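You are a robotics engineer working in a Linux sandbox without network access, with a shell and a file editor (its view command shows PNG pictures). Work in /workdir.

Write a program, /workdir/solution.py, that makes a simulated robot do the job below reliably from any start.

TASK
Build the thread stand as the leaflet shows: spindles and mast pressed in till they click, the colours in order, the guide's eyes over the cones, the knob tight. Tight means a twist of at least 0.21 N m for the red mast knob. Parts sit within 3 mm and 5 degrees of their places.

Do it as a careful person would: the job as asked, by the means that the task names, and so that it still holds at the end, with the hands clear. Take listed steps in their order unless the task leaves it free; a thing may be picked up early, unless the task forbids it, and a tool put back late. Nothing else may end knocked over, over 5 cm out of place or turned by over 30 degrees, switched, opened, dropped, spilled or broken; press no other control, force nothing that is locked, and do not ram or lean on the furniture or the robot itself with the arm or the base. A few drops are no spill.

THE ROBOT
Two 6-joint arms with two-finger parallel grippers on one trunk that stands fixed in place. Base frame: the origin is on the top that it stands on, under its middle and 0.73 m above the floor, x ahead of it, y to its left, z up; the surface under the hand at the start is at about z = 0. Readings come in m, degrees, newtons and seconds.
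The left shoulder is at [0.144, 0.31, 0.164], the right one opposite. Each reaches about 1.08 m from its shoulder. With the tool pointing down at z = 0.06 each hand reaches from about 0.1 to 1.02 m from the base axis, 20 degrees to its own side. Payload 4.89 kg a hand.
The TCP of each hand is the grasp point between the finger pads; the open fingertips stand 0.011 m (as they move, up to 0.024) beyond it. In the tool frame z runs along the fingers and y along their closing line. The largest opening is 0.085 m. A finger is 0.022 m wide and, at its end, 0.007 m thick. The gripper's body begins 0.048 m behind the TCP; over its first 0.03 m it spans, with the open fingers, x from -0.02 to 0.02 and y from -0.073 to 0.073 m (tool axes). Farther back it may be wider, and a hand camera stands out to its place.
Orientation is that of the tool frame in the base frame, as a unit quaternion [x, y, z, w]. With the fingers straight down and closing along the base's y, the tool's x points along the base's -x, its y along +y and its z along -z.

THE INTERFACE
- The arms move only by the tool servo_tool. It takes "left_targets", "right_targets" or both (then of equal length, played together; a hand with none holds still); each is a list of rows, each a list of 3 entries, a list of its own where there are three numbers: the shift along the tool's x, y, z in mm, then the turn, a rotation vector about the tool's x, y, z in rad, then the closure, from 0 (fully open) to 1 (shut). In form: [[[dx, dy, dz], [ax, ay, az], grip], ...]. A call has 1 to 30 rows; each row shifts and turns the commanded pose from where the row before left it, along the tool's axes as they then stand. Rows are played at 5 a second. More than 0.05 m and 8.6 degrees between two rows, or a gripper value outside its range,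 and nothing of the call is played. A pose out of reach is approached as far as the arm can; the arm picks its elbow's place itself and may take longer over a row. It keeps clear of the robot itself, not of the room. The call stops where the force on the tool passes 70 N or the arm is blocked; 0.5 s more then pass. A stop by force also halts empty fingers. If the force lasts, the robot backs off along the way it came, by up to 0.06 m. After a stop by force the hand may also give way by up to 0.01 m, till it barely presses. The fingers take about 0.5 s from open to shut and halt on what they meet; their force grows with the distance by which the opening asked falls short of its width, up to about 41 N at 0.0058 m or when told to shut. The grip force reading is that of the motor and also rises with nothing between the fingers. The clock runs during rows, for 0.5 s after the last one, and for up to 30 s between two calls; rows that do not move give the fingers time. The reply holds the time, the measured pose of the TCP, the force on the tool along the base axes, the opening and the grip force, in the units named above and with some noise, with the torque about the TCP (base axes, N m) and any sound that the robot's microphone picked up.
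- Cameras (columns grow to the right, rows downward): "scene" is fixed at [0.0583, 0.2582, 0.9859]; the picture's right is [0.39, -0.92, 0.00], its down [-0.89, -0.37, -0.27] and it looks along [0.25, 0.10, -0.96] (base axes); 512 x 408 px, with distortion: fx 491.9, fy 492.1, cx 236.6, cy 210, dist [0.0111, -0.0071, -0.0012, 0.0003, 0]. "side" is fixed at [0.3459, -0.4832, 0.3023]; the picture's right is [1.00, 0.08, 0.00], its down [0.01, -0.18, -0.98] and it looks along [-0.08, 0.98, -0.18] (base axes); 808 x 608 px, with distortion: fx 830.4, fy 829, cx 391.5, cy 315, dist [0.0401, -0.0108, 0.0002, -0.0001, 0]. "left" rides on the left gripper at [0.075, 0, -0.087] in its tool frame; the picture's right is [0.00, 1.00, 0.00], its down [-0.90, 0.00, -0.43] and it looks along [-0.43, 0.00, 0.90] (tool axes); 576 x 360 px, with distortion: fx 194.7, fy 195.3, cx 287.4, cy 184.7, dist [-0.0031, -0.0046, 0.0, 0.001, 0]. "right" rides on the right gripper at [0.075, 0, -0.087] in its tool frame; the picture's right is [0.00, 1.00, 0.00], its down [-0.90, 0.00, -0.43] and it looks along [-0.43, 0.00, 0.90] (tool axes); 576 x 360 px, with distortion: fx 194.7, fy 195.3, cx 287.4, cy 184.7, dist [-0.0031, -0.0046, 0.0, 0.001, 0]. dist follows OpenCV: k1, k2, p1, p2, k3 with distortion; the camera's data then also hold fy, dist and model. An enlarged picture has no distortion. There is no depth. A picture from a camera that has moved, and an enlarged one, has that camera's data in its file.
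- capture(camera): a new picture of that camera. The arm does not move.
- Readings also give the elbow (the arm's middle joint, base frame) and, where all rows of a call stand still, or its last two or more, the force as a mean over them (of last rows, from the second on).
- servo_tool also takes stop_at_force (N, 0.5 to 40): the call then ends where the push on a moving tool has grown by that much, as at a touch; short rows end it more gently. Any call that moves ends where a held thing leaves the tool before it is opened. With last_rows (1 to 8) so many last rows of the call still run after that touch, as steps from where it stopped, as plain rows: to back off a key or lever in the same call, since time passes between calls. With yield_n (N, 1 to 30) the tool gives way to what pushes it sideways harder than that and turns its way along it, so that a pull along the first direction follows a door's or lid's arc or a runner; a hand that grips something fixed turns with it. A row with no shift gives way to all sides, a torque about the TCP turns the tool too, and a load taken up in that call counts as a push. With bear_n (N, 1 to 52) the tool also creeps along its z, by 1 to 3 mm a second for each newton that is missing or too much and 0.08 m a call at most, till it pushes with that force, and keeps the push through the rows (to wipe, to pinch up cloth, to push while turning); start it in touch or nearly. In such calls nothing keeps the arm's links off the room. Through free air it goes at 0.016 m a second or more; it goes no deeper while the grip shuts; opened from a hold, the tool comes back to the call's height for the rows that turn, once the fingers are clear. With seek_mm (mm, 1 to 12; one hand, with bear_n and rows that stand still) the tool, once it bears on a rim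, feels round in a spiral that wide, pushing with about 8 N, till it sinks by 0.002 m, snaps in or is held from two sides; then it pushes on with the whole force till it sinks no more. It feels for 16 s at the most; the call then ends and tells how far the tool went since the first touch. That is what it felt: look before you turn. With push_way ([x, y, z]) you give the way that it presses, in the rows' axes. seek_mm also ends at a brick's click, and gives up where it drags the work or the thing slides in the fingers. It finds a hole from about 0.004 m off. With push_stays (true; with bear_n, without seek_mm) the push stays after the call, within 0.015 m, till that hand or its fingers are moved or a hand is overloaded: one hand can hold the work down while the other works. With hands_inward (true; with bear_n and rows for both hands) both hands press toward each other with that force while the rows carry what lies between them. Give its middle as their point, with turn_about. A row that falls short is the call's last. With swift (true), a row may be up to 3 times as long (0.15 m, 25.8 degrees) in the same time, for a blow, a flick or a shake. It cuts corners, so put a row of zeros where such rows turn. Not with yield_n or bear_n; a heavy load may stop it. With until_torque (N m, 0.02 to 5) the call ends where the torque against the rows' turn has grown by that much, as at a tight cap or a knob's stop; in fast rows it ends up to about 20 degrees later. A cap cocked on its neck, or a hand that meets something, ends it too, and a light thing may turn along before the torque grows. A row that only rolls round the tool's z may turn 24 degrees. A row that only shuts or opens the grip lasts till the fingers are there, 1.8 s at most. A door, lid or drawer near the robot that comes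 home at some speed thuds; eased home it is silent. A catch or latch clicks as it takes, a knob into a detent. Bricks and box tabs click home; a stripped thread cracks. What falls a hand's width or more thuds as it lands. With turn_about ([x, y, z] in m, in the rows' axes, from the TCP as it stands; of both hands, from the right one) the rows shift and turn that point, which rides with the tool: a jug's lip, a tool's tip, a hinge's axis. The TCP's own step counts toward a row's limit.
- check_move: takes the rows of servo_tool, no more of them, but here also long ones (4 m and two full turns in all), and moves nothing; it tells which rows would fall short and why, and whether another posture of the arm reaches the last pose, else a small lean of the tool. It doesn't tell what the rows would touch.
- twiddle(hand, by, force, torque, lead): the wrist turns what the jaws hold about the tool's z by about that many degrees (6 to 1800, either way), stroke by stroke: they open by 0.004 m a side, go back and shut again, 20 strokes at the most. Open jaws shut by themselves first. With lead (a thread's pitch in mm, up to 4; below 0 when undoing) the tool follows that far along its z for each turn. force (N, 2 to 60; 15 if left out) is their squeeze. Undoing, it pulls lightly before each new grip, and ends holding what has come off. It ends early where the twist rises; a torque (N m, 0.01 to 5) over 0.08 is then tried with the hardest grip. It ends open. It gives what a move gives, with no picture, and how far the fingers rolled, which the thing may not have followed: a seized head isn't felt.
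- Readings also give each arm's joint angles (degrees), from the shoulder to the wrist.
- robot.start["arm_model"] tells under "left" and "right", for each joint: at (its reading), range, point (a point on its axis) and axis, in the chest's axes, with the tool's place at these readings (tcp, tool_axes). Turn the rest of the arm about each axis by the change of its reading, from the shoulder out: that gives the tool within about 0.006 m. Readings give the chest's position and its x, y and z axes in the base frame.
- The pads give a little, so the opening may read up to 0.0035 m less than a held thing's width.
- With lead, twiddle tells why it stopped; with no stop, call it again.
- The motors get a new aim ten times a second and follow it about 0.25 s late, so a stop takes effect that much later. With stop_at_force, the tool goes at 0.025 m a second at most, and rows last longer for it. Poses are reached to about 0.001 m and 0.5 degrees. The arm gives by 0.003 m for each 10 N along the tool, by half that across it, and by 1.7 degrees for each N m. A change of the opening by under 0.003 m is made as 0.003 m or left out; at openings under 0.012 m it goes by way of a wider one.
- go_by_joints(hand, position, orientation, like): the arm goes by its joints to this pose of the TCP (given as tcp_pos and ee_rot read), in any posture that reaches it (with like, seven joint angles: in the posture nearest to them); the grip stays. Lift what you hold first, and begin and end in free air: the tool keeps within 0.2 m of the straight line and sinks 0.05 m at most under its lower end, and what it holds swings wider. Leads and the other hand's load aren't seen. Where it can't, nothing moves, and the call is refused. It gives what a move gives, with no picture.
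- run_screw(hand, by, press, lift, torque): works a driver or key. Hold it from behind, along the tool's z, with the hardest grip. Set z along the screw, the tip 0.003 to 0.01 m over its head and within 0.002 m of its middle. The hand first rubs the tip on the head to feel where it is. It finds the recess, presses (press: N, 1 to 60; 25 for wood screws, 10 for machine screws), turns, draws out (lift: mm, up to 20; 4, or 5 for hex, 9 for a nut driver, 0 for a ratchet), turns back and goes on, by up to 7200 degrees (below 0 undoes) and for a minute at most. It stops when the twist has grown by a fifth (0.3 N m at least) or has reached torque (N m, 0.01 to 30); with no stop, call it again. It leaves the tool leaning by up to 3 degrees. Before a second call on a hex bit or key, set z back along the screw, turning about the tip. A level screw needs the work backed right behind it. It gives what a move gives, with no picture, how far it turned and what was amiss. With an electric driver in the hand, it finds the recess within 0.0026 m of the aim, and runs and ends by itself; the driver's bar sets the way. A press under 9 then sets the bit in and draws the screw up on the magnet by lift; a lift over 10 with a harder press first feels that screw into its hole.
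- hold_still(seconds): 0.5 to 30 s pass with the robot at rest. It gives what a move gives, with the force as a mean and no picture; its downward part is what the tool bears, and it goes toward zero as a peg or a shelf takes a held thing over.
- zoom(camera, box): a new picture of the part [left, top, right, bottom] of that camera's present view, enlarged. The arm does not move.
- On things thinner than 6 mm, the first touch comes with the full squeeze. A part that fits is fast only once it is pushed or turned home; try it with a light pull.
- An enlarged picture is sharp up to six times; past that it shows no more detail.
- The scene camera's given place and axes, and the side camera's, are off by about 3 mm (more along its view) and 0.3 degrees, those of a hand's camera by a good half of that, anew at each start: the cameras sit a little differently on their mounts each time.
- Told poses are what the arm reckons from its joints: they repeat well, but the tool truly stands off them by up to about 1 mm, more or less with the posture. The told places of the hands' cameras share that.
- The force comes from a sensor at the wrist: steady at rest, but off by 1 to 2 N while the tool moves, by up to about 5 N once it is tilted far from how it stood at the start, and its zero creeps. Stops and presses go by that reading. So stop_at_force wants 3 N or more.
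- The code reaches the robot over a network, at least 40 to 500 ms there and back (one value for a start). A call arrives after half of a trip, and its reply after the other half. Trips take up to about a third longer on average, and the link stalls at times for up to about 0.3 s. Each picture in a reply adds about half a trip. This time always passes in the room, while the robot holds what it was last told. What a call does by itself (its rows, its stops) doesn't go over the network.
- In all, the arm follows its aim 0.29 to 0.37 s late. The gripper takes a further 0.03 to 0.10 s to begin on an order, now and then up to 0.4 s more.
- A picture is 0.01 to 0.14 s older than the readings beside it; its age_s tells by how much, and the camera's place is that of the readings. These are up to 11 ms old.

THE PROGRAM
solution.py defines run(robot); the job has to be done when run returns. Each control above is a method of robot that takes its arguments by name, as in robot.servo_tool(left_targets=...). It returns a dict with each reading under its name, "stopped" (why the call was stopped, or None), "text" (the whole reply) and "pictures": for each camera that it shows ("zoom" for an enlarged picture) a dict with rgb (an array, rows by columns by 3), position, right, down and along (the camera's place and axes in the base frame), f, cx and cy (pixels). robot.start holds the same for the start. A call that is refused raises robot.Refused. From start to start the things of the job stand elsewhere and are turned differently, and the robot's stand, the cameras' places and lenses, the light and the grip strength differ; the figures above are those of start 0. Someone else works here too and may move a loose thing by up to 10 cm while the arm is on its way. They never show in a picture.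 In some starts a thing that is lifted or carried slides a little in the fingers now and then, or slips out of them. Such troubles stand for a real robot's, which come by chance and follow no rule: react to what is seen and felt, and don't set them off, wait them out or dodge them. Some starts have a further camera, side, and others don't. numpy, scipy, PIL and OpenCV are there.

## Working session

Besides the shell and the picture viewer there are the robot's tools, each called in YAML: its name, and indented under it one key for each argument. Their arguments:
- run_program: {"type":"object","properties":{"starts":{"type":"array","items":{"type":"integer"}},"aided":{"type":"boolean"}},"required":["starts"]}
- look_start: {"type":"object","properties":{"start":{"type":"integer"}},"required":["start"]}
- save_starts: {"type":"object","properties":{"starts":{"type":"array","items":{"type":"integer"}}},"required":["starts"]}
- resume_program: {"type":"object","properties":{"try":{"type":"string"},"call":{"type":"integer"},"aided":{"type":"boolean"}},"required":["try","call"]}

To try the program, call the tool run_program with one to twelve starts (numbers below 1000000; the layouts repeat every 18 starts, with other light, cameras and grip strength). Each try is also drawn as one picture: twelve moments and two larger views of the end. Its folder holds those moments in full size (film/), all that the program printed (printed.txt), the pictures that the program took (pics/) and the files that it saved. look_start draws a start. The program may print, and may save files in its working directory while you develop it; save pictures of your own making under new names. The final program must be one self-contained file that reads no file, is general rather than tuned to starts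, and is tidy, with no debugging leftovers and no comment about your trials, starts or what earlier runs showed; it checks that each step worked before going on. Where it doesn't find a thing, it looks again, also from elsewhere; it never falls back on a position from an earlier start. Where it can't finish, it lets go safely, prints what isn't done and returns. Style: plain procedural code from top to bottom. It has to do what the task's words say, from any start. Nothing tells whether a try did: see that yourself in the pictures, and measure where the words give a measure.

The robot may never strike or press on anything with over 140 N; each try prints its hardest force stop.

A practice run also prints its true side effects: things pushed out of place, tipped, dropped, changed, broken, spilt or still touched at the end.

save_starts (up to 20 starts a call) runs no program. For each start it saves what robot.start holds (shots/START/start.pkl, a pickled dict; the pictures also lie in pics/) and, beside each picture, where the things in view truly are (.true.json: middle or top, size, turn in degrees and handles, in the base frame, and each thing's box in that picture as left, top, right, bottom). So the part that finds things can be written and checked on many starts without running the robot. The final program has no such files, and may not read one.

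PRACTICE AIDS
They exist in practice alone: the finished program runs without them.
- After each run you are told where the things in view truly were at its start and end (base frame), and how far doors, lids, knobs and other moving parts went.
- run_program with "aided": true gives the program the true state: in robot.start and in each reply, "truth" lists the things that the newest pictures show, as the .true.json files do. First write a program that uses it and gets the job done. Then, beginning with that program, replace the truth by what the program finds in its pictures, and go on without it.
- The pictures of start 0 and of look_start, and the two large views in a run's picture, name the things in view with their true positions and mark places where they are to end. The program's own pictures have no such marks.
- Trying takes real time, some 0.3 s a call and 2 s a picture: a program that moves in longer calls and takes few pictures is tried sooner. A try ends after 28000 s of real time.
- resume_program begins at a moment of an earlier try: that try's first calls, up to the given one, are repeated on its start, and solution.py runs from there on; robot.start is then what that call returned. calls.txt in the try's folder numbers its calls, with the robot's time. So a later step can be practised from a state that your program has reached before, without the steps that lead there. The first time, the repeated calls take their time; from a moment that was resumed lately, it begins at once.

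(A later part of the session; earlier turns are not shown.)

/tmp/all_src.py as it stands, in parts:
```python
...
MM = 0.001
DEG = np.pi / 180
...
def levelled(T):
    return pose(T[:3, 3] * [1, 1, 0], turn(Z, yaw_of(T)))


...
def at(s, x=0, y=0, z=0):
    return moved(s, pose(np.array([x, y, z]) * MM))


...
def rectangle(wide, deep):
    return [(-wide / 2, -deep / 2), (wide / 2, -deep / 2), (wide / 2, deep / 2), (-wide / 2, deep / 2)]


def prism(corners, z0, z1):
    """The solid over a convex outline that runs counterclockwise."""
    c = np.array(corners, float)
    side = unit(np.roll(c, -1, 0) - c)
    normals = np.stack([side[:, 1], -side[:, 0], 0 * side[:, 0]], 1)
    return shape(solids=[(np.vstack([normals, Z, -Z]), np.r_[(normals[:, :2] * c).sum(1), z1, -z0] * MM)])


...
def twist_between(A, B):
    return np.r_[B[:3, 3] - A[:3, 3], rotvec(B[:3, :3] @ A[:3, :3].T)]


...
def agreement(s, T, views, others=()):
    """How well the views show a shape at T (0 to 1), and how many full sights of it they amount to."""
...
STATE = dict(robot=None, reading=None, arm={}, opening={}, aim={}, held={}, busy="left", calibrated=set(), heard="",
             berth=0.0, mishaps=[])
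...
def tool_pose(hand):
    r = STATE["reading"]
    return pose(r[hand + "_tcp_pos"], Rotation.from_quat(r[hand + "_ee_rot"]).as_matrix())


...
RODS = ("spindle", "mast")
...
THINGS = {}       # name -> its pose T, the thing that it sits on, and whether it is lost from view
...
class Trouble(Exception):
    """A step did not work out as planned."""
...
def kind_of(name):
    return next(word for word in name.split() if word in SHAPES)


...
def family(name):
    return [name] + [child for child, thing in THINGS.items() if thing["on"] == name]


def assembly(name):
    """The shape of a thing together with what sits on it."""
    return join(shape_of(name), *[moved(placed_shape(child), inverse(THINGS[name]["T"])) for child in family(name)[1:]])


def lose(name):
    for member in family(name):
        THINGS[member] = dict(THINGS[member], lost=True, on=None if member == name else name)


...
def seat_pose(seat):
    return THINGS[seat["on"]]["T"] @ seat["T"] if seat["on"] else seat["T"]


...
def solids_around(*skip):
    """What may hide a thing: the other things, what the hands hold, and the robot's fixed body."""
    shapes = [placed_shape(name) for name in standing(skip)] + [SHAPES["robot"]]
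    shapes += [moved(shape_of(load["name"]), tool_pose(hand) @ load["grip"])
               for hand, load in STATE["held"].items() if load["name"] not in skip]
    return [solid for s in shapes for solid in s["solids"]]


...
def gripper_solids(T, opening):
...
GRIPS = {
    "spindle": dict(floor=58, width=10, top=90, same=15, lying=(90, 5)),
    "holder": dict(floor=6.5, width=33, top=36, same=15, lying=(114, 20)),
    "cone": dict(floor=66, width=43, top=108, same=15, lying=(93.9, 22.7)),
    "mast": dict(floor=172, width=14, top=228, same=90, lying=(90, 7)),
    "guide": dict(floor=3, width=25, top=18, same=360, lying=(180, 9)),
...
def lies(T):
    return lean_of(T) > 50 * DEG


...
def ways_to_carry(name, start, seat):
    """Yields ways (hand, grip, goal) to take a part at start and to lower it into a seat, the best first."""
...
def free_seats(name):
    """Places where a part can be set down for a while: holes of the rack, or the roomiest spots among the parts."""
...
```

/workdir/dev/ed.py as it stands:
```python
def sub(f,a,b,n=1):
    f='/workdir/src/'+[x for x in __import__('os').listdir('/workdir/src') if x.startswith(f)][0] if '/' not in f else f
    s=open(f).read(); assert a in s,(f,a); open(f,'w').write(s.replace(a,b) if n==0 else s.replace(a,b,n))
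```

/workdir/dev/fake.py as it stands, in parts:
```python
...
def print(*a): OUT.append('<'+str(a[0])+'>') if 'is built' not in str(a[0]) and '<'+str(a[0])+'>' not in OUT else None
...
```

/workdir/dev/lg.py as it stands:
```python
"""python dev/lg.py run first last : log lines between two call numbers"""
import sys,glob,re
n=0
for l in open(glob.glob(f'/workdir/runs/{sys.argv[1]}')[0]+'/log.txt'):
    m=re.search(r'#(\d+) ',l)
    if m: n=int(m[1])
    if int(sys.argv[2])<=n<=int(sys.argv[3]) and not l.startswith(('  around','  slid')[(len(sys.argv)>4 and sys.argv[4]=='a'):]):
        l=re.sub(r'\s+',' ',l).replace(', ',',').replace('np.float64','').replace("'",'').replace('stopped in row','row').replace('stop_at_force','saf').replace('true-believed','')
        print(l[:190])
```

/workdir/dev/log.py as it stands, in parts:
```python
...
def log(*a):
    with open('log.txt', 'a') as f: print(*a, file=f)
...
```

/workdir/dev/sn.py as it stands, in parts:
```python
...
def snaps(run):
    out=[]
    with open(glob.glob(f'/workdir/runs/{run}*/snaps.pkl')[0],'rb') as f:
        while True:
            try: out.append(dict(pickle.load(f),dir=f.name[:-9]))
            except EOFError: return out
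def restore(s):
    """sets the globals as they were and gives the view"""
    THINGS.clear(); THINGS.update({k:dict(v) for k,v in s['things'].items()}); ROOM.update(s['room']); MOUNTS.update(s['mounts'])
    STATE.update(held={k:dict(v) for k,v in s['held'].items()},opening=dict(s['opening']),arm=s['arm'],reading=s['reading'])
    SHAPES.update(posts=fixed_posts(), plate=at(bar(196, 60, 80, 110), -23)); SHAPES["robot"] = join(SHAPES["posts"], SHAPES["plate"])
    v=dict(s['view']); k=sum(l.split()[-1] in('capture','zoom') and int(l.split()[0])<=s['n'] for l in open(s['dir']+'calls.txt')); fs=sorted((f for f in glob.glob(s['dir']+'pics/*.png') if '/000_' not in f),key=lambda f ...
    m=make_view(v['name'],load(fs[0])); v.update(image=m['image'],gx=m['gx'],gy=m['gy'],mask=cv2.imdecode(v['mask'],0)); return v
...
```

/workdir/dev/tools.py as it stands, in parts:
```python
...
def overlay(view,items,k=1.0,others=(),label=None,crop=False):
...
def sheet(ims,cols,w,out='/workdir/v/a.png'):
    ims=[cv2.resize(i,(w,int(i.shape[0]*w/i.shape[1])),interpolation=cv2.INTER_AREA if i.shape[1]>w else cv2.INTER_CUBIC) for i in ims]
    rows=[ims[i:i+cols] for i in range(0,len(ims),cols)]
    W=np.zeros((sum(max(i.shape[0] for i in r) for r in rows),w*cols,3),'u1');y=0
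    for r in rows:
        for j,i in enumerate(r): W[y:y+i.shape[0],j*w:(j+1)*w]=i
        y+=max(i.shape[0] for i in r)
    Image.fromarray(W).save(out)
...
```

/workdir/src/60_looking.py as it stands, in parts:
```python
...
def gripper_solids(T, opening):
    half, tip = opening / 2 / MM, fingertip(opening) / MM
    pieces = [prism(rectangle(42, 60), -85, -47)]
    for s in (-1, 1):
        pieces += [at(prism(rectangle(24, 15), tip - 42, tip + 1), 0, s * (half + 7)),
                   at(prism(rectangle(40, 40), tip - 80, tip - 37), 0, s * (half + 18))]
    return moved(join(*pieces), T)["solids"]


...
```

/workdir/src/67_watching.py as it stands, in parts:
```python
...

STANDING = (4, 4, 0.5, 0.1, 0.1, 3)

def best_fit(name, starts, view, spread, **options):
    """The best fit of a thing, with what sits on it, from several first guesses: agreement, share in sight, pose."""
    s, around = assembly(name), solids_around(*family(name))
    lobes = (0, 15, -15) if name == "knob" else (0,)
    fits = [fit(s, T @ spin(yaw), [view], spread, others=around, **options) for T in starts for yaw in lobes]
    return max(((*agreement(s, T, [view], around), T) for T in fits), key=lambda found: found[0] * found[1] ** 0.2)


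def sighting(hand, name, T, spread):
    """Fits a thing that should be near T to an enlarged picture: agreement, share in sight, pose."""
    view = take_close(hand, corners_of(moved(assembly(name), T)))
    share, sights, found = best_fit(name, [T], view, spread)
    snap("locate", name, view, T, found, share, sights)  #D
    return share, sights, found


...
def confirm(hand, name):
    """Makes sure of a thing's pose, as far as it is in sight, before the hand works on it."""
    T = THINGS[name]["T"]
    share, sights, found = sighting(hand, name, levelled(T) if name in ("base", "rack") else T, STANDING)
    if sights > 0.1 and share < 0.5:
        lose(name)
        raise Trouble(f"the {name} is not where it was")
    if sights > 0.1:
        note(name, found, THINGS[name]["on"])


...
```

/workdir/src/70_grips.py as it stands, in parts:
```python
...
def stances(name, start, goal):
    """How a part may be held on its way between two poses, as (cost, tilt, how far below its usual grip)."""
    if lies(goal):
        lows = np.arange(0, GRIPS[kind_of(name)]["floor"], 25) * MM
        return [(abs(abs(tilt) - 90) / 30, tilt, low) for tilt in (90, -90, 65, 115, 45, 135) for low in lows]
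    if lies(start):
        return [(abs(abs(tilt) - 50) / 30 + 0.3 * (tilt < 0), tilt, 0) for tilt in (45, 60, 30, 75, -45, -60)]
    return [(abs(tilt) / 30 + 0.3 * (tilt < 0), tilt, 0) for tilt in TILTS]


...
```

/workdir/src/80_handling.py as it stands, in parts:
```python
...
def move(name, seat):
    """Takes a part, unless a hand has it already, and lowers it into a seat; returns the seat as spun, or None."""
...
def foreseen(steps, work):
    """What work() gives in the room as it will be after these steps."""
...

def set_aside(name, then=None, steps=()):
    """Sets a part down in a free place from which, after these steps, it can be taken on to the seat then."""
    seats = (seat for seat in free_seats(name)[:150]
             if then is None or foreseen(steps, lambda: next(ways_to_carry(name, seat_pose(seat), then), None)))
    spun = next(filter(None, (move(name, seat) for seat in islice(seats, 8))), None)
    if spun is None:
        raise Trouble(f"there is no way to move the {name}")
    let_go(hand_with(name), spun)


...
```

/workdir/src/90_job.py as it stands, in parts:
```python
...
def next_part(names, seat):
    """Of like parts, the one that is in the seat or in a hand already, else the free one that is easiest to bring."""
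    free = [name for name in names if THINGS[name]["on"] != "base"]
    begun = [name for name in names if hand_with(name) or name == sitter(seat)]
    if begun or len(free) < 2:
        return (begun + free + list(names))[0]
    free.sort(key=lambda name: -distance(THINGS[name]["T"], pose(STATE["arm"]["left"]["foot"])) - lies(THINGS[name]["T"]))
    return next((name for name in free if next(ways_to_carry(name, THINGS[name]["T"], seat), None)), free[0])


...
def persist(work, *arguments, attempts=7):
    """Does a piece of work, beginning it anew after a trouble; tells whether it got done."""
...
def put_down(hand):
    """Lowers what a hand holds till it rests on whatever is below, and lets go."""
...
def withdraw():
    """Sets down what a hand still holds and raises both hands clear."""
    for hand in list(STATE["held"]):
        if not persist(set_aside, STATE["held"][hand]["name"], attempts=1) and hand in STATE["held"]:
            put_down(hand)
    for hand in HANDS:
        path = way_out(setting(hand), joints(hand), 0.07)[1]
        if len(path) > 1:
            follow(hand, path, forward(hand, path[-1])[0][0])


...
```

```bash
cd /workdir && python dev/sum.py 027 1700; grep -c FLIPPED runs/027*/log.txt; grep -n "TRUE.*\(holder\|mast\)" runs/027_start51/log.txt | awk '$NF>5' | head -3
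```

```text
start51 t908 |sp3 R15 R15 !!#41[dropped spindle 3] l#44:spin.42/0.8 l#52:spin.55/0.7 Fspindle30.82[255,116,5]l90->0.72[256,117,5]l90#61|sp3 R75 held[0,0,1]t180/0.3 held[0,0,0]t179/0.4 *|sp2 R0 heard: thud#104 !!#105[dropped spindle 2] Fspindle20.79[304,297,5]l90->0.67[305,298,5]l90#134|sp2 R60 held[1,0,0]t180/0.3 held[1,0,0]t180/0.3 *|sp1 R0 held[1,0,-39]t0/0.0 held[59,-36,-51]t179/0.0 held[58,-36,-21]t179/0.0 *|ho1 R0 held[2,-1,-39]t0/0.0 !!#204[dropped holder 1] Fholder10.78[400,18,20]l114->0.80[400,18,19]l114#230|ho2 R0 held[0,1,-39]t0/0.0 held[99,-11,-140]t0/0.1 held[99,-11,-112]t0/0.2|ho3 R0 held[1,0,-39]t0/0.0 held[59,-36,-106]t0/0.3 held[59,-36,-77]t0/0.3|ho1 !!#283[there is no way to move the holder 1]|ho1 !!#283[there is no way to move the holder 1]|ho1 !!#283[there is no way to move the holder 1]|ho1 !!#283[there is no way to move the holder 1]|ho1 !!#283[there is no way to move the holder 1] !!#283[('holder 1', 'holder 2', 'holder 3')]|pi R0 !!#298[dropped pink cone] l#307:pink.43/0.2 Fpinkcone0.92[381,155,22]l94->0.96[382,156,22]l94#323|pi R90 !!#337[the fingers did not close on the pink cone as they should] Fpinkcone0.89[379,157,22]l94->0.96[379,157,22]l94#360|pi L90 L90 !!#378[the fingers did not close on the pink cone as they should] Fpinkcone0.95[378,157,22]l94->0.87[378,157,22]l94#400|pi L90 !!#413[the fingers did not close on the pink cone as they should] Fpinkcone0.95[377,157,22]l94->0.66[378,157,23]l94#435|pi L90 L75|cr R0|te R0 low-4 !!#534[the teal cone did not go in]|te low-4 !!#546[the teal cone did not go in]|te low-6 !!#558[the teal cone did not go in]|te low-6 !!#570[the teal cone did not go in]|te low-6 !!#582[the teal cone did not go in] !!#582[('teal cone => failed ['holder 1', 'teal cone'] left 4
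start52 t837 |sp3 R15 R15 !!#41[dropped spindle 3] Fspindle30.68[182,174,21]l90->0.76[181,172,22]l90#68|sp3 R60 R75 held[-2,1,0]t179/0.1 held[-1,1,0]t179/0.2 low3 *|sp2 R0 !!#112[dropped spindle 2] Fspindle20.47[132,185,5]l90->0.60[124,185,5]l90#146|sp1 R0 *|sp2 R115 l#198:spin.49/1.0 !!#197[the spindle 2 does not sit where it was put] Fspindle20.50[144,179,5]l90->0.60[139,179,5]l90#260|sp2 R60 l#265:spin.60/1.0 l#266:spin.55/1.0 held[0,-68,-54]t0/0.2 held[-1,-67,-24]t0/0.3 *|ho1 R0 held[-1,1,-41]t0/0.1 !!#302[dropped holder 1]|ho1 R30 held[-77,-5,-41]t0/0.3 !!#322[the base is not where it was]|ho1 held[-115,-75,-142]t0/0.1 held[-115,-75,-113]t0/0.3|ho2 R0 held[1,1,-41]t0/0.3 held[-114,-143,-142]t0/0.4 held[-115,-144,-112]t0/0.2 low20|ho3 R30|te R15 !!#410[dropped teal cone]|te R15|cr R0|pi R0|ma R15 !!#502[dropped mast] l#507:base.57/0.4 Fmast0.87[414,25,7]l90->0.77[412,26,8]l90#524|ma L90 L90 L60 *25 => failed [] left 2
start53 t860 |sp3 L15 L15 !!#40[dropped spindle 3] Fspindle30.65[440,336,5]l90->0.64[440,330,5]l90#66|sp2 L0 LEFT#76 !!#76[the spindle 2 is not between the fingers]|sp2 L0 heard: thud, thud#90 LEFT#90 !!#90[the spindle 2 is not between the fingers] Fspindle20.53[462,386,5]l90->0.67[463,383,5]l90#118|sp1 L15 !!#132[dropped spindle 1] Fspindle10.72[303,326,5]l90->0.50[355,324,8]l93#170 Fspindle10.61[354,327,21]l90->0.61[351,327,5]l90#176|sp1 R75 R75 held[1,-1,0]t180/0.2 held[1,-1,0]t180/0.3 *|sp3 R90 l#218:spin.61/0.8 l#219:spin.48/1.0 !!#216[the spindle 3 is not where it was] Fspindle30.48[439,322,5]l90->0.75[440,331,5]l90#249|sp3 R90 l#255:spin.44/1.0 !!#252[the spindle 3 is not where it was] Fspindle30.46[436,325,5]l90->0.77[439,331,5]l90#285|sp3 R90 l#291:spin.53/1.0 l#292:spin.59/1.0 l#294:spin.48/1.0 !!#293[the spindle 3 is not where it was] Fspindle30.59[438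,331,5]l90->0.58[440,333,5]l90#316|sp3 R60 l#321:spin.54/1.0 held[1,-69,-52]t180/0.4 held[0,-68,-24]t180/0.1 *|sp2 R90 R75 held[1,-69,-53]t180/0.2 !!#382[the base is not where it was]|sp2 held[-2,-66,-49]t180/0.2 l#398:base.41/0.2 !!#395[the base is not where it was]|sp2 held[0,-67,-52]t180/0.3 !!#408[the base is not where it was]|sp2 held[0,-67,-52]t180/0.1 !!#421[the base is not where it was]|sp2 held[0,-67,-52]t180/0.2 !!#434[the base is not where it was] !!#434[('spindle 1', 'spindle 2', 'spindle 3')] !!#439[the right arm did not get through (None)] => failed ['spindle 1'] left 10
runs/027_start51/log.txt:2
runs/027_start52/log.txt:2
runs/027_start53/log.txt:2
347:      TRUE black cone holder [0.401, 0.018, 0.019] 69.0 114
```

View /workdir/runs/027_start53/film.png

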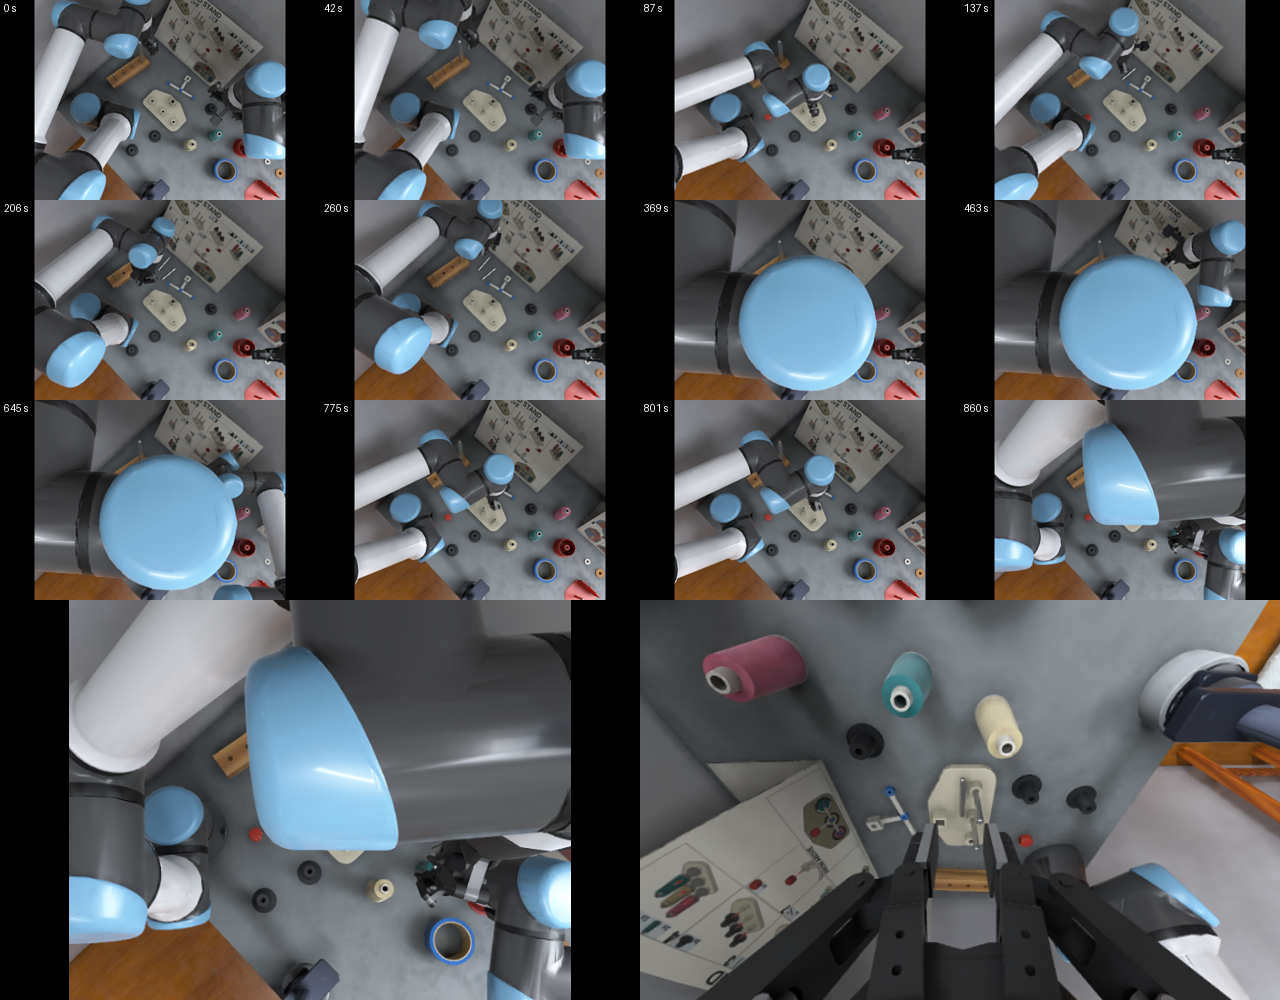

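```bash
cd /workdir && grep -n "70 N\|passe\|blocked" runs/027_start53/log.txt | cut -c1-220 | head -3;  python dev/lg.py 027_start53 378 384 | cut -c1-130 | head -12; python dev/lg.py 027_start53 434 445 | cut -c1-150; python dev/lg.py 027_start52 320 324 | cut -c1-130; python dev/sn.py 027_start53 384 398; cp v/a.png v/b.png; python dev/sn.py 027_start52 324 325; python - <<'E'
from PIL import Image
a,b=Image.open('/workdir/v/a.png'),Image.open('/workdir/v/b.png'); W=Image.new('RGB',(a.width+b.width,max(a.height,b.height))); W.paste(b,(0,0)); W.paste(a,(b.width,0)); W.save('/workdir/v/a.png')
E
```

```text
532:    #440 t850 r n13 {'stop_at_force': 4} [313.0, 149.3, 87.8] F [4.8, -1.5, 2.7] w9.6 ['stops so far: 1, the hardest at 75 N', 'stopped in row 2 (right hand): the force on the tool passed its limit at 75 N (the readi
 #378 t721 r n1 [303.8,389.9,26.8] F [1.6,-0.3,2.6] w9.6 
 #379 t723 r n5 [303.7,390.3,65.7] F [1.1,1.1,-1.1] w9.6 
 #381 t731 r n30 [298.1,282.3,208.0] F [7.3,0.2,1.2] w9.6 
 #382 t733 r n5 [303.7,276.4,143.4] F [8.1,0.0,1.4] w9.6 
 grip #384 spindle 2 a0.92 s0.62 (284.1,287.9,69.0) y149.9 l0.2 d[0.3,0.2,0.2,-0.1,0.0,0.0] 
 HELD spindle 2  [1.0,-69.0,-53.0] tilt true 180 believed 0.2 
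 #434 t838 r n19 [304.0,274.4,145.1] F [7.6,0.2,0.9] w9.6 
 grip #436 spindle 2 a0.81 s0.71 (285.6,285.9,68.2) y150.0 l0.2 d[0.9,0.3,-2.2,0.0,0.0,0.0] 
 HELD spindle 2  [-0.0,-67.0,-52.0] tilt true 180 believed 0.2 
 locate #437 base a0.32 s0.18 (309.4,219.1,0.1) y-90.0 l0.0 d[-0.4,1.2,0.1,0.0,0.0,0.2] 
!! trouble the base is not where it was 
!! GAVE UP (spindle 1,spindle 2,spindle 3) 
 TRUE steel spindle [0.311,0.181,0.066] -179.0 93 
 #439 t849 r n27 [311.5,149.8,88.9] F [-2.4,-7.6,62.4] w9.6 
!! trouble the right arm did not get through (None) 
 #440 t850 r n13 {saf: 4} [313.0,149.3,87.8] F [4.8,-1.5,2.7] w9.6 [stops so far: 1,the hardest at 75 N,row 2 (right hand): the force on the tool pass
 TRUE steel spindle [0.282,0.151,0.062] -164.0 178 
 TRUE steel spindle [0.302,0.176,0.023] 1.0 90 
 #441 t852 r n1 [316.5,149.2,88.5] F [11.7,0.2,5.7] w26.4 [stops so far: 1,the hardest at 75 N] 
 #442 t854 r n3 [312.9,134.2,139.7] F [2.5,0.8,-0.3] w28.1 [stops so far: 1,the hardest at 75 N] 
 #443 t855 r n1 [318.3,133.5,140.9] F [1.6,0.5,0.0] w28.1 [stops so far: 1,the hardest at 75 N] 
 #444 t857 l n5 [261.4,74.5,640.9] F [-0.6,0.3,-0.7] w34.8 [stops so far: 1,the hardest at 75 N] 
 #445 t860 r n7 [318.5,13.5,262.1] F [2.1,1.4,-0.2] w28.1 [stops so far: 1,the hardest at 75 N] 
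 grip #320 holder 1 a0.81 s0.74 (345.9,7.4,41.3) y0.0 l0.3 d[0.6,0.0,0.8,-0.0,-0.4,-0.0] 
 HELD holder 1  [-77.0,-5.0,-41.0] tilt true 0 believed 0.3 
 #322 t475 r n12 [205.6,135.8,172.8] F [-0.2,-0.4,-0.2] w33.6 
 locate #324 base a0.28 s0.81 (240.9,210.7,-0.1) y-92.9 l0.0 d[1.2,2.4,-0.1,0.0,0.0,-0.0] 
!! trouble the base is not where it was 
 place base 0.17 (235.6,208.8,0.0) y-89.2 l0.0 
```

View /workdir/v/a.png

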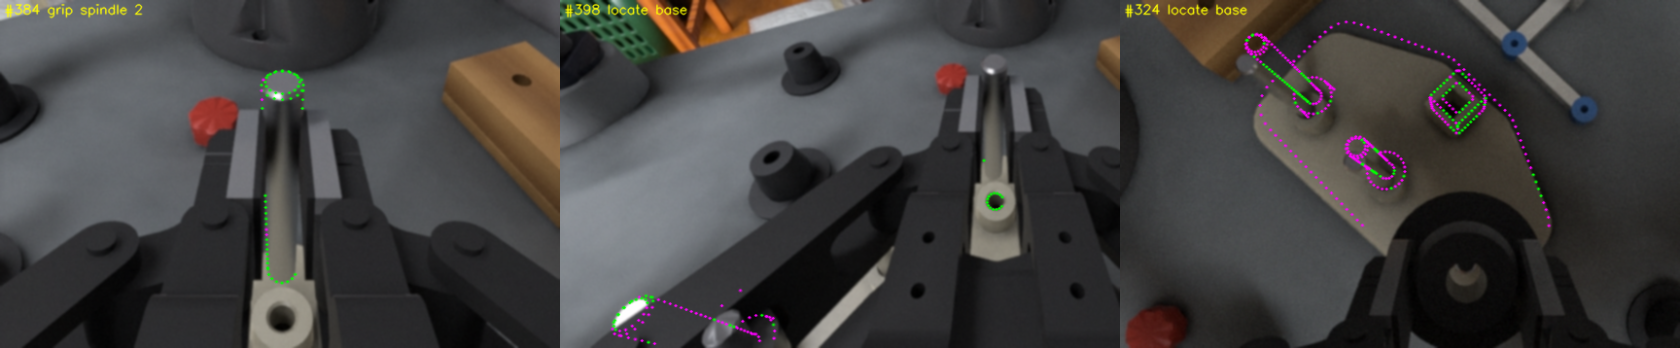

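```bash
cd /workdir && grep "locate.* base" runs/027_start52/log.txt | awk '{n=substr($2,2)+0} n>270 && n<326' | cut -c1-110; python - <<'E'
import glob,re,numpy as np
R=[]
for f in glob.glob('/workdir/runs/02[47]_*/log.txt'):
    for l in open(f):
        m=re.match(r'  locate #(\d+) base a([\d.]+) s([\d.]+) .* d\[(.*)\]',l)
        if m:
            d=eval(m[4]); R.append((float(m[2]),float(m[3]),np.hypot(d[0],d[1]),abs(d[5]),f[14:25]+'#'+m[1]))
for lo,hi in((0,.1),(.1,.2),(.2,.3),(.3,.5),(.5,1.1)):
    r=[x for x in R if lo<x[1]<=hi]; a=np.array([x[:4] for x in r]); print(lo,hi,len(r),'share',np.percentile(a[:,0],(0,5,50)).round(2),'d',np.percentile(a[:,2],(50,95,100)).round(1),'yaw',np.percentile(a[:,3],(50,95,100)).round(1))
print([(x[0],x[1],round(x[2],1),x[3],x[4]) for x in R if x[1]>.1 and(x[2]>1.8 or x[3]>.9 or x[0]<.65)])
E
```

```text
  locate #278 base a0.82 s0.35 (237.5,209.0,-0.2) y-89.2 l0.0 d[1.5, -0.2, -0.2, -0.0, -0.0, 0.0]
  locate #280 base a0.81 s0.46 (237.9,208.7,-0.1) y-89.3 l0.1 d[0.4, -0.2, -0.1, -0.0, -0.0, -0.1]
  locate #287 base a0.81 s0.76 (237.5,208.7,-0.5) y-89.3 l0.1 d[-0.4, -0.0, -0.5, -0.0, 0.0, -0.0]
  locate #304 base a0.67 s0.19 (239.7,208.3,0.0) y-92.9 l0.0 d[2.2, -0.4, 0.0, -0.0, 0.0, -3.5]
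  locate #324 base a0.28 s0.81 (240.9,210.7,-0.1) y-92.9 l0.0 d[1.2, 2.4, -0.1, 0.0, 0.0, -0.0]
0 0.1 3 share [0.78 0.78 0.79] d [0.4 1.8 1.9] yaw [0.2 0.8 0.9]
0.1 0.2 16 share [0.32 0.32 0.88] d [0.5 1.7 2.2] yaw [0.1 1.1 3.5]
0.2 0.3 24 share [0.71 0.76 0.87] d [0.2 0.6 0.7] yaw [0.1 0.3 0.4]
0.3 0.5 37 share [0.57 0.74 0.86] d [0.4 1.4 2.3] yaw [0.1 0.2 0.5]
0.5 1.1 396 share [0.28 0.73 0.86] d [0.4 1.2 2.7] yaw [0.  0.2 0.4]
[(0.67, 0.19, np.float64(2.2), 3.5, '027_start52#304'), (0.28, 0.81, np.float64(2.7), 0.0, '027_start52#324'), (0.57, 0.41, np.float64(2.3), 0.5, '027_start52#507'), (0.63, 0.74, np.float64(0.7), 0.1, '024_start14#361'), (0.57, 0.9, np.float64(0.3), 0.2, '024_start14#377'), (0.98, 1.0, np.float64(1.9), 0.0, '024_start4/#26'), (0.92, 1.0, np.float64(2.0), 0.0, '027_start53#187'), (0.38, 0.19, np.float64(0.2), 0.0, '027_start53#385'), (0.41, 0.2, np.float64(1.4), 0.1, '027_start53#398'), (0.32, 0.19, np.float64(1.2), 0.3, '027_start53#411'), (0.39, 0.19, np.float64(1.4), 0.2, '027_start53#424'), (0.32, 0.18, np.float64(1.3), 0.2, '027_start53#437')]
```

```bash
cd /workdir && cat > /tmp/e.py <<'E'
exec(open('dev/ed.py').read())
sub('60','''                   at(prism(rectangle(40, 40), tip - 80, tip - 37), 0, s * (half + 18))]''','''                   at(prism(rectangle(40, 40), tip - 80, tip - 37), 0, s * (half + 18)),
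                   at(prism(rectangle(30, 44), -100, tip - 68), 0, s * 50)]''')
sub('67','''    return max(((*agreement(s, T, [view], around), T) for T in fits), key=lambda found: found[0] * found[1] ** 0.2)
''','''    share, sights, T = max(((*agreement(s, T, [view], around), T) for T in fits), key=lambda f: f[0] * f[1] ** 0.2)
    faint = kind_of(name) == "spindle" and lies(T)      # it mirrors what it lies on
    return share * (1.4 if faint else 1), sights, T
''')
sub('67','''    T = THINGS[name]["T"]
    share, sights, found = sighting(hand, name, levelled(T) if name in ("base", "rack") else T, STANDING)
    if sights > 0.1 and share < 0.5:
        lose(name)
        raise Trouble(f"the {name} is not where it was")
    if sights > 0.1:
''','''    T = levelled(THINGS[name]["T"]) if name in ("base", "rack") else THINGS[name]["T"]
    share, sights, found = sighting(hand, name, T, STEADY if name == "base" else STANDING)
    if sights > 0.25 and share < 0.5:
        lose(name)
        raise Trouble(f"the {name} is not where it was")
    if sights > 0.25 or (sights > 0.1 and share > 0.75):
''')
sub('67','STANDING = (4, 4, 0.5, 0.1, 0.1, 3)','STANDING, STEADY = (4, 4, 0.5, 0.1, 0.1, 3), (2.5, 2.5, 0.5, 0.1, 0.1, 0.5)')
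sub('70','''        lows = np.arange(0, GRIPS[kind_of(name)]["floor"], 25) * MM
''','''        lows = np.arange(0, GRIPS[kind_of(name)]["floor"] * (1 if kind_of(name) in RODS else 0.5), 25) * MM
''')
sub('80','''def set_aside(name, then=None, steps=()):
    """Sets a part down in a free place from which, after these steps, it can be taken on to the seat then."""
    seats = (seat for seat in free_seats(name)[:150]
             if then is None or foreseen(steps, lambda: next(ways_to_carry(name, seat_pose(seat), then), None)))
    spun = next(filter(None, (move(name, seat) for seat in islice(seats, 8))), None)
''','''def relay_seats(name, then, steps=()):
    """Yields free places from which, after these steps, a part can be taken on to the seat then."""
    for seat in free_seats(name)[:150]:
        if then is None or foreseen(steps, lambda: next(ways_to_carry(name, seat_pose(seat), then), None)):
            yield seat


def can_bring(name, seat):
    """Whether there is a grip that takes a part to a seat; one that lies may be laid down another way round first."""
    T = THINGS[name]["T"]
    return bool(next(ways_to_carry(name, T, seat), None)
                or lies(T) and next(ways_to_carry(name, T, dict(on=None, T=T, depth=0.0)), None)
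                and next(relay_seats(name, seat), None))


def set_aside(name, then=None, steps=()):
    """Sets a part down in a free place."""
    spun = next(filter(None, (move(name, seat) for seat in islice(relay_seats(name, then, steps), 8))), None)
''')
sub('90','''if next(ways_to_carry(name, THINGS[name]["T"], seat), None)), free[0])''','''if can_bring(name, seat)), free[0])''')
sub('90','''        if not persist(set_aside, STATE["held"][hand]["name"], attempts=1) and hand in STATE["held"]:
            put_down(hand)''','''        if not any(thing["lost"] for thing in THINGS.values()):
            persist(set_aside, STATE["held"][hand]["name"], attempts=1)
        if hand in STATE["held"]:
            put_down(hand)''')
E
python /tmp/e.py; cat > /tmp/t.py <<'E'
exec(open('/workdir/dev/sn.py').read())
ims=[]
for run,ns in (('027_start53',(398,437)),('027_start52',(304,278,280,507))):
  for s in snaps(run):
    if s['n'] in ns and s['what']=='locate':
        v=restore(s); h=v['name']; v['hiders']=gripper_solids(tool_pose(h),STATE['reading'][h+'_width'])
        a,b,T=best_fit('base',[s['T0']],v,STEADY); print(s['n'],round(a,2),round(b,2),np.round(twist_between(s['T0'],T)/np.repeat([MM,DEG],3),1))
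        ims.append(overlay(v,[(assembly('base'),T)],1,solids_around(*family('base')),str(s['n'])))
sheet(ims,3,480)
E
python /tmp/t.py
```

```text
398 1.0 0.03 [-1.2  0.6  0.  -0.  -0.   0. ]
437 1.0 0.03 [-0.7  1.2  0.   0.   0.   0. ]
278 0.83 0.34 [ 1.4 -0.1 -0.2 -0.   0.   0. ]
280 0.83 0.43 [ 0.4 -0.2 -0.1 -0.  -0.  -0.1]
304 0.91 0.18 [-2.   1.1  0.  -0.   0.  -0.1]
507 0.57 0.41 [-2.2 -0.   0.2 -0.   0.  -0.4]
```

View /workdir/v/a.png

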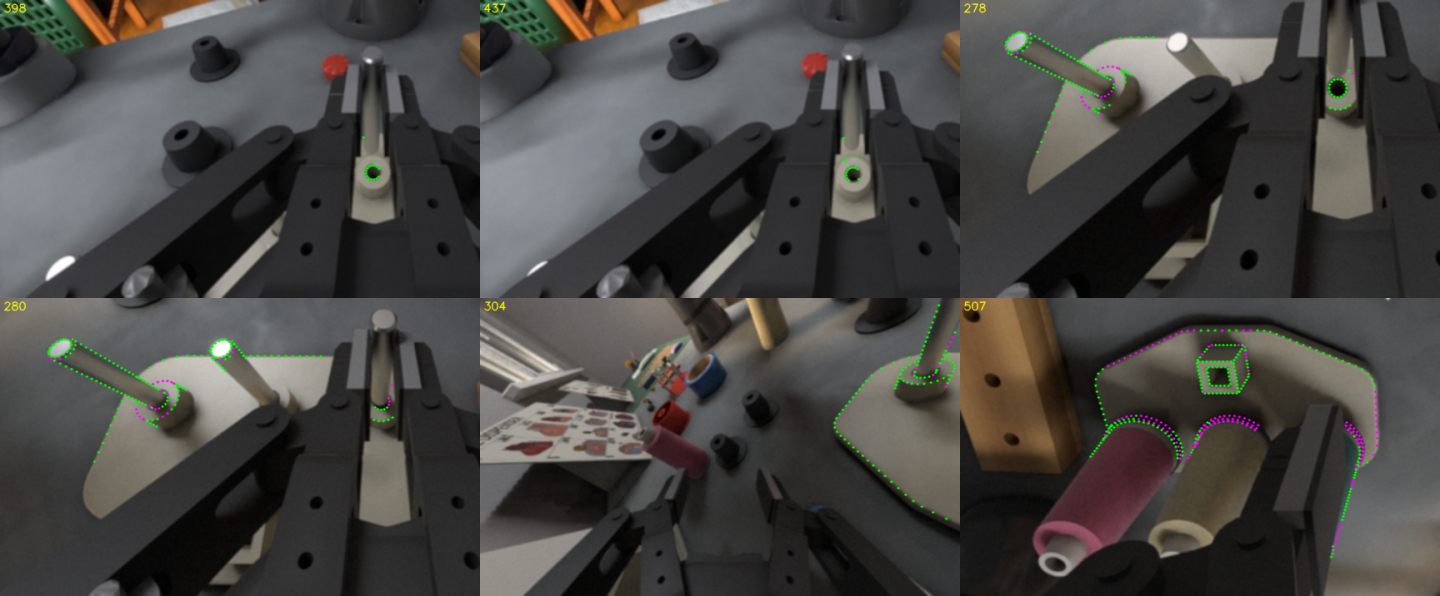

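```bash
cd /workdir && ./build.sh dev && wc -l src/* solution.py && cat build.sh && cat fk.sh && ls dev
```

```text
2210 solution.py
   179 src/10_geometry.py
    35 src/20_shapes.py
   225 src/30_vision.py
   181 src/40_arms.py
   107 src/45_things.py
   279 src/50_paths.py
    97 src/60_looking.py
   160 src/65_search.py
    86 src/66_finding.py
   172 src/67_watching.py
   166 src/70_grips.py
   278 src/80_handling.py
    85 src/85_fastening.py
   103 src/90_job.py
  2210 solution.py
  4363 total
#!/bin/bash
# build.sh dev [extra] -> with logging;  build.sh final -> clean
cd /workdir
if [ "$1" = final ]; then cat src/*.py | grep -v '#D$' > solution.py; else cat src/*.py dev/log.py $2 > solution.py; fi
python -m py_compile solution.py && python -m pyflakes solution.py 2>/dev/null; wc -l solution.py
#!/bin/bash
export OMP_NUM_THREADS=1 OPENBLAS_NUM_THREADS=1; cd /workdir
(timeout 560 python dev/fake.py 0 1 2 3 4 5 6 7 8 > /tmp/f1.txt 2>&1 &  timeout 560 python dev/fake.py 9 10 11 12 13 14 15 16 17 > /tmp/f2.txt 2>&1; wait); cat /tmp/f1.txt /tmp/f2.txt | cut -c1-${1:-300}
aid.py
d1.py
d2.py
d3.py
d4.py
d5.py
d6.py
d7.py
d8.py
dims.py
dr.py
dr1.py
dr2.py
dr3.py
dr4.py
drops.py
ed.py
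fa.py
fa2.py
fa3.py
fake.py
feas.py
feas2.py
knob.py
lay.py
leafs.py
lg.py
log.py
ly.py
off.py
plot.py
rect.py
s1.py
sn.py
sum.py
tools.py
v1.py
v2.py
why.py
x1.py
x10.py
x11.py
x12.py
x13.py
x2.py
x3.py
x4.py
x5.py
x5lib.py
x6.py
x7.py
x8.py
x9.py
x_lib.py
```

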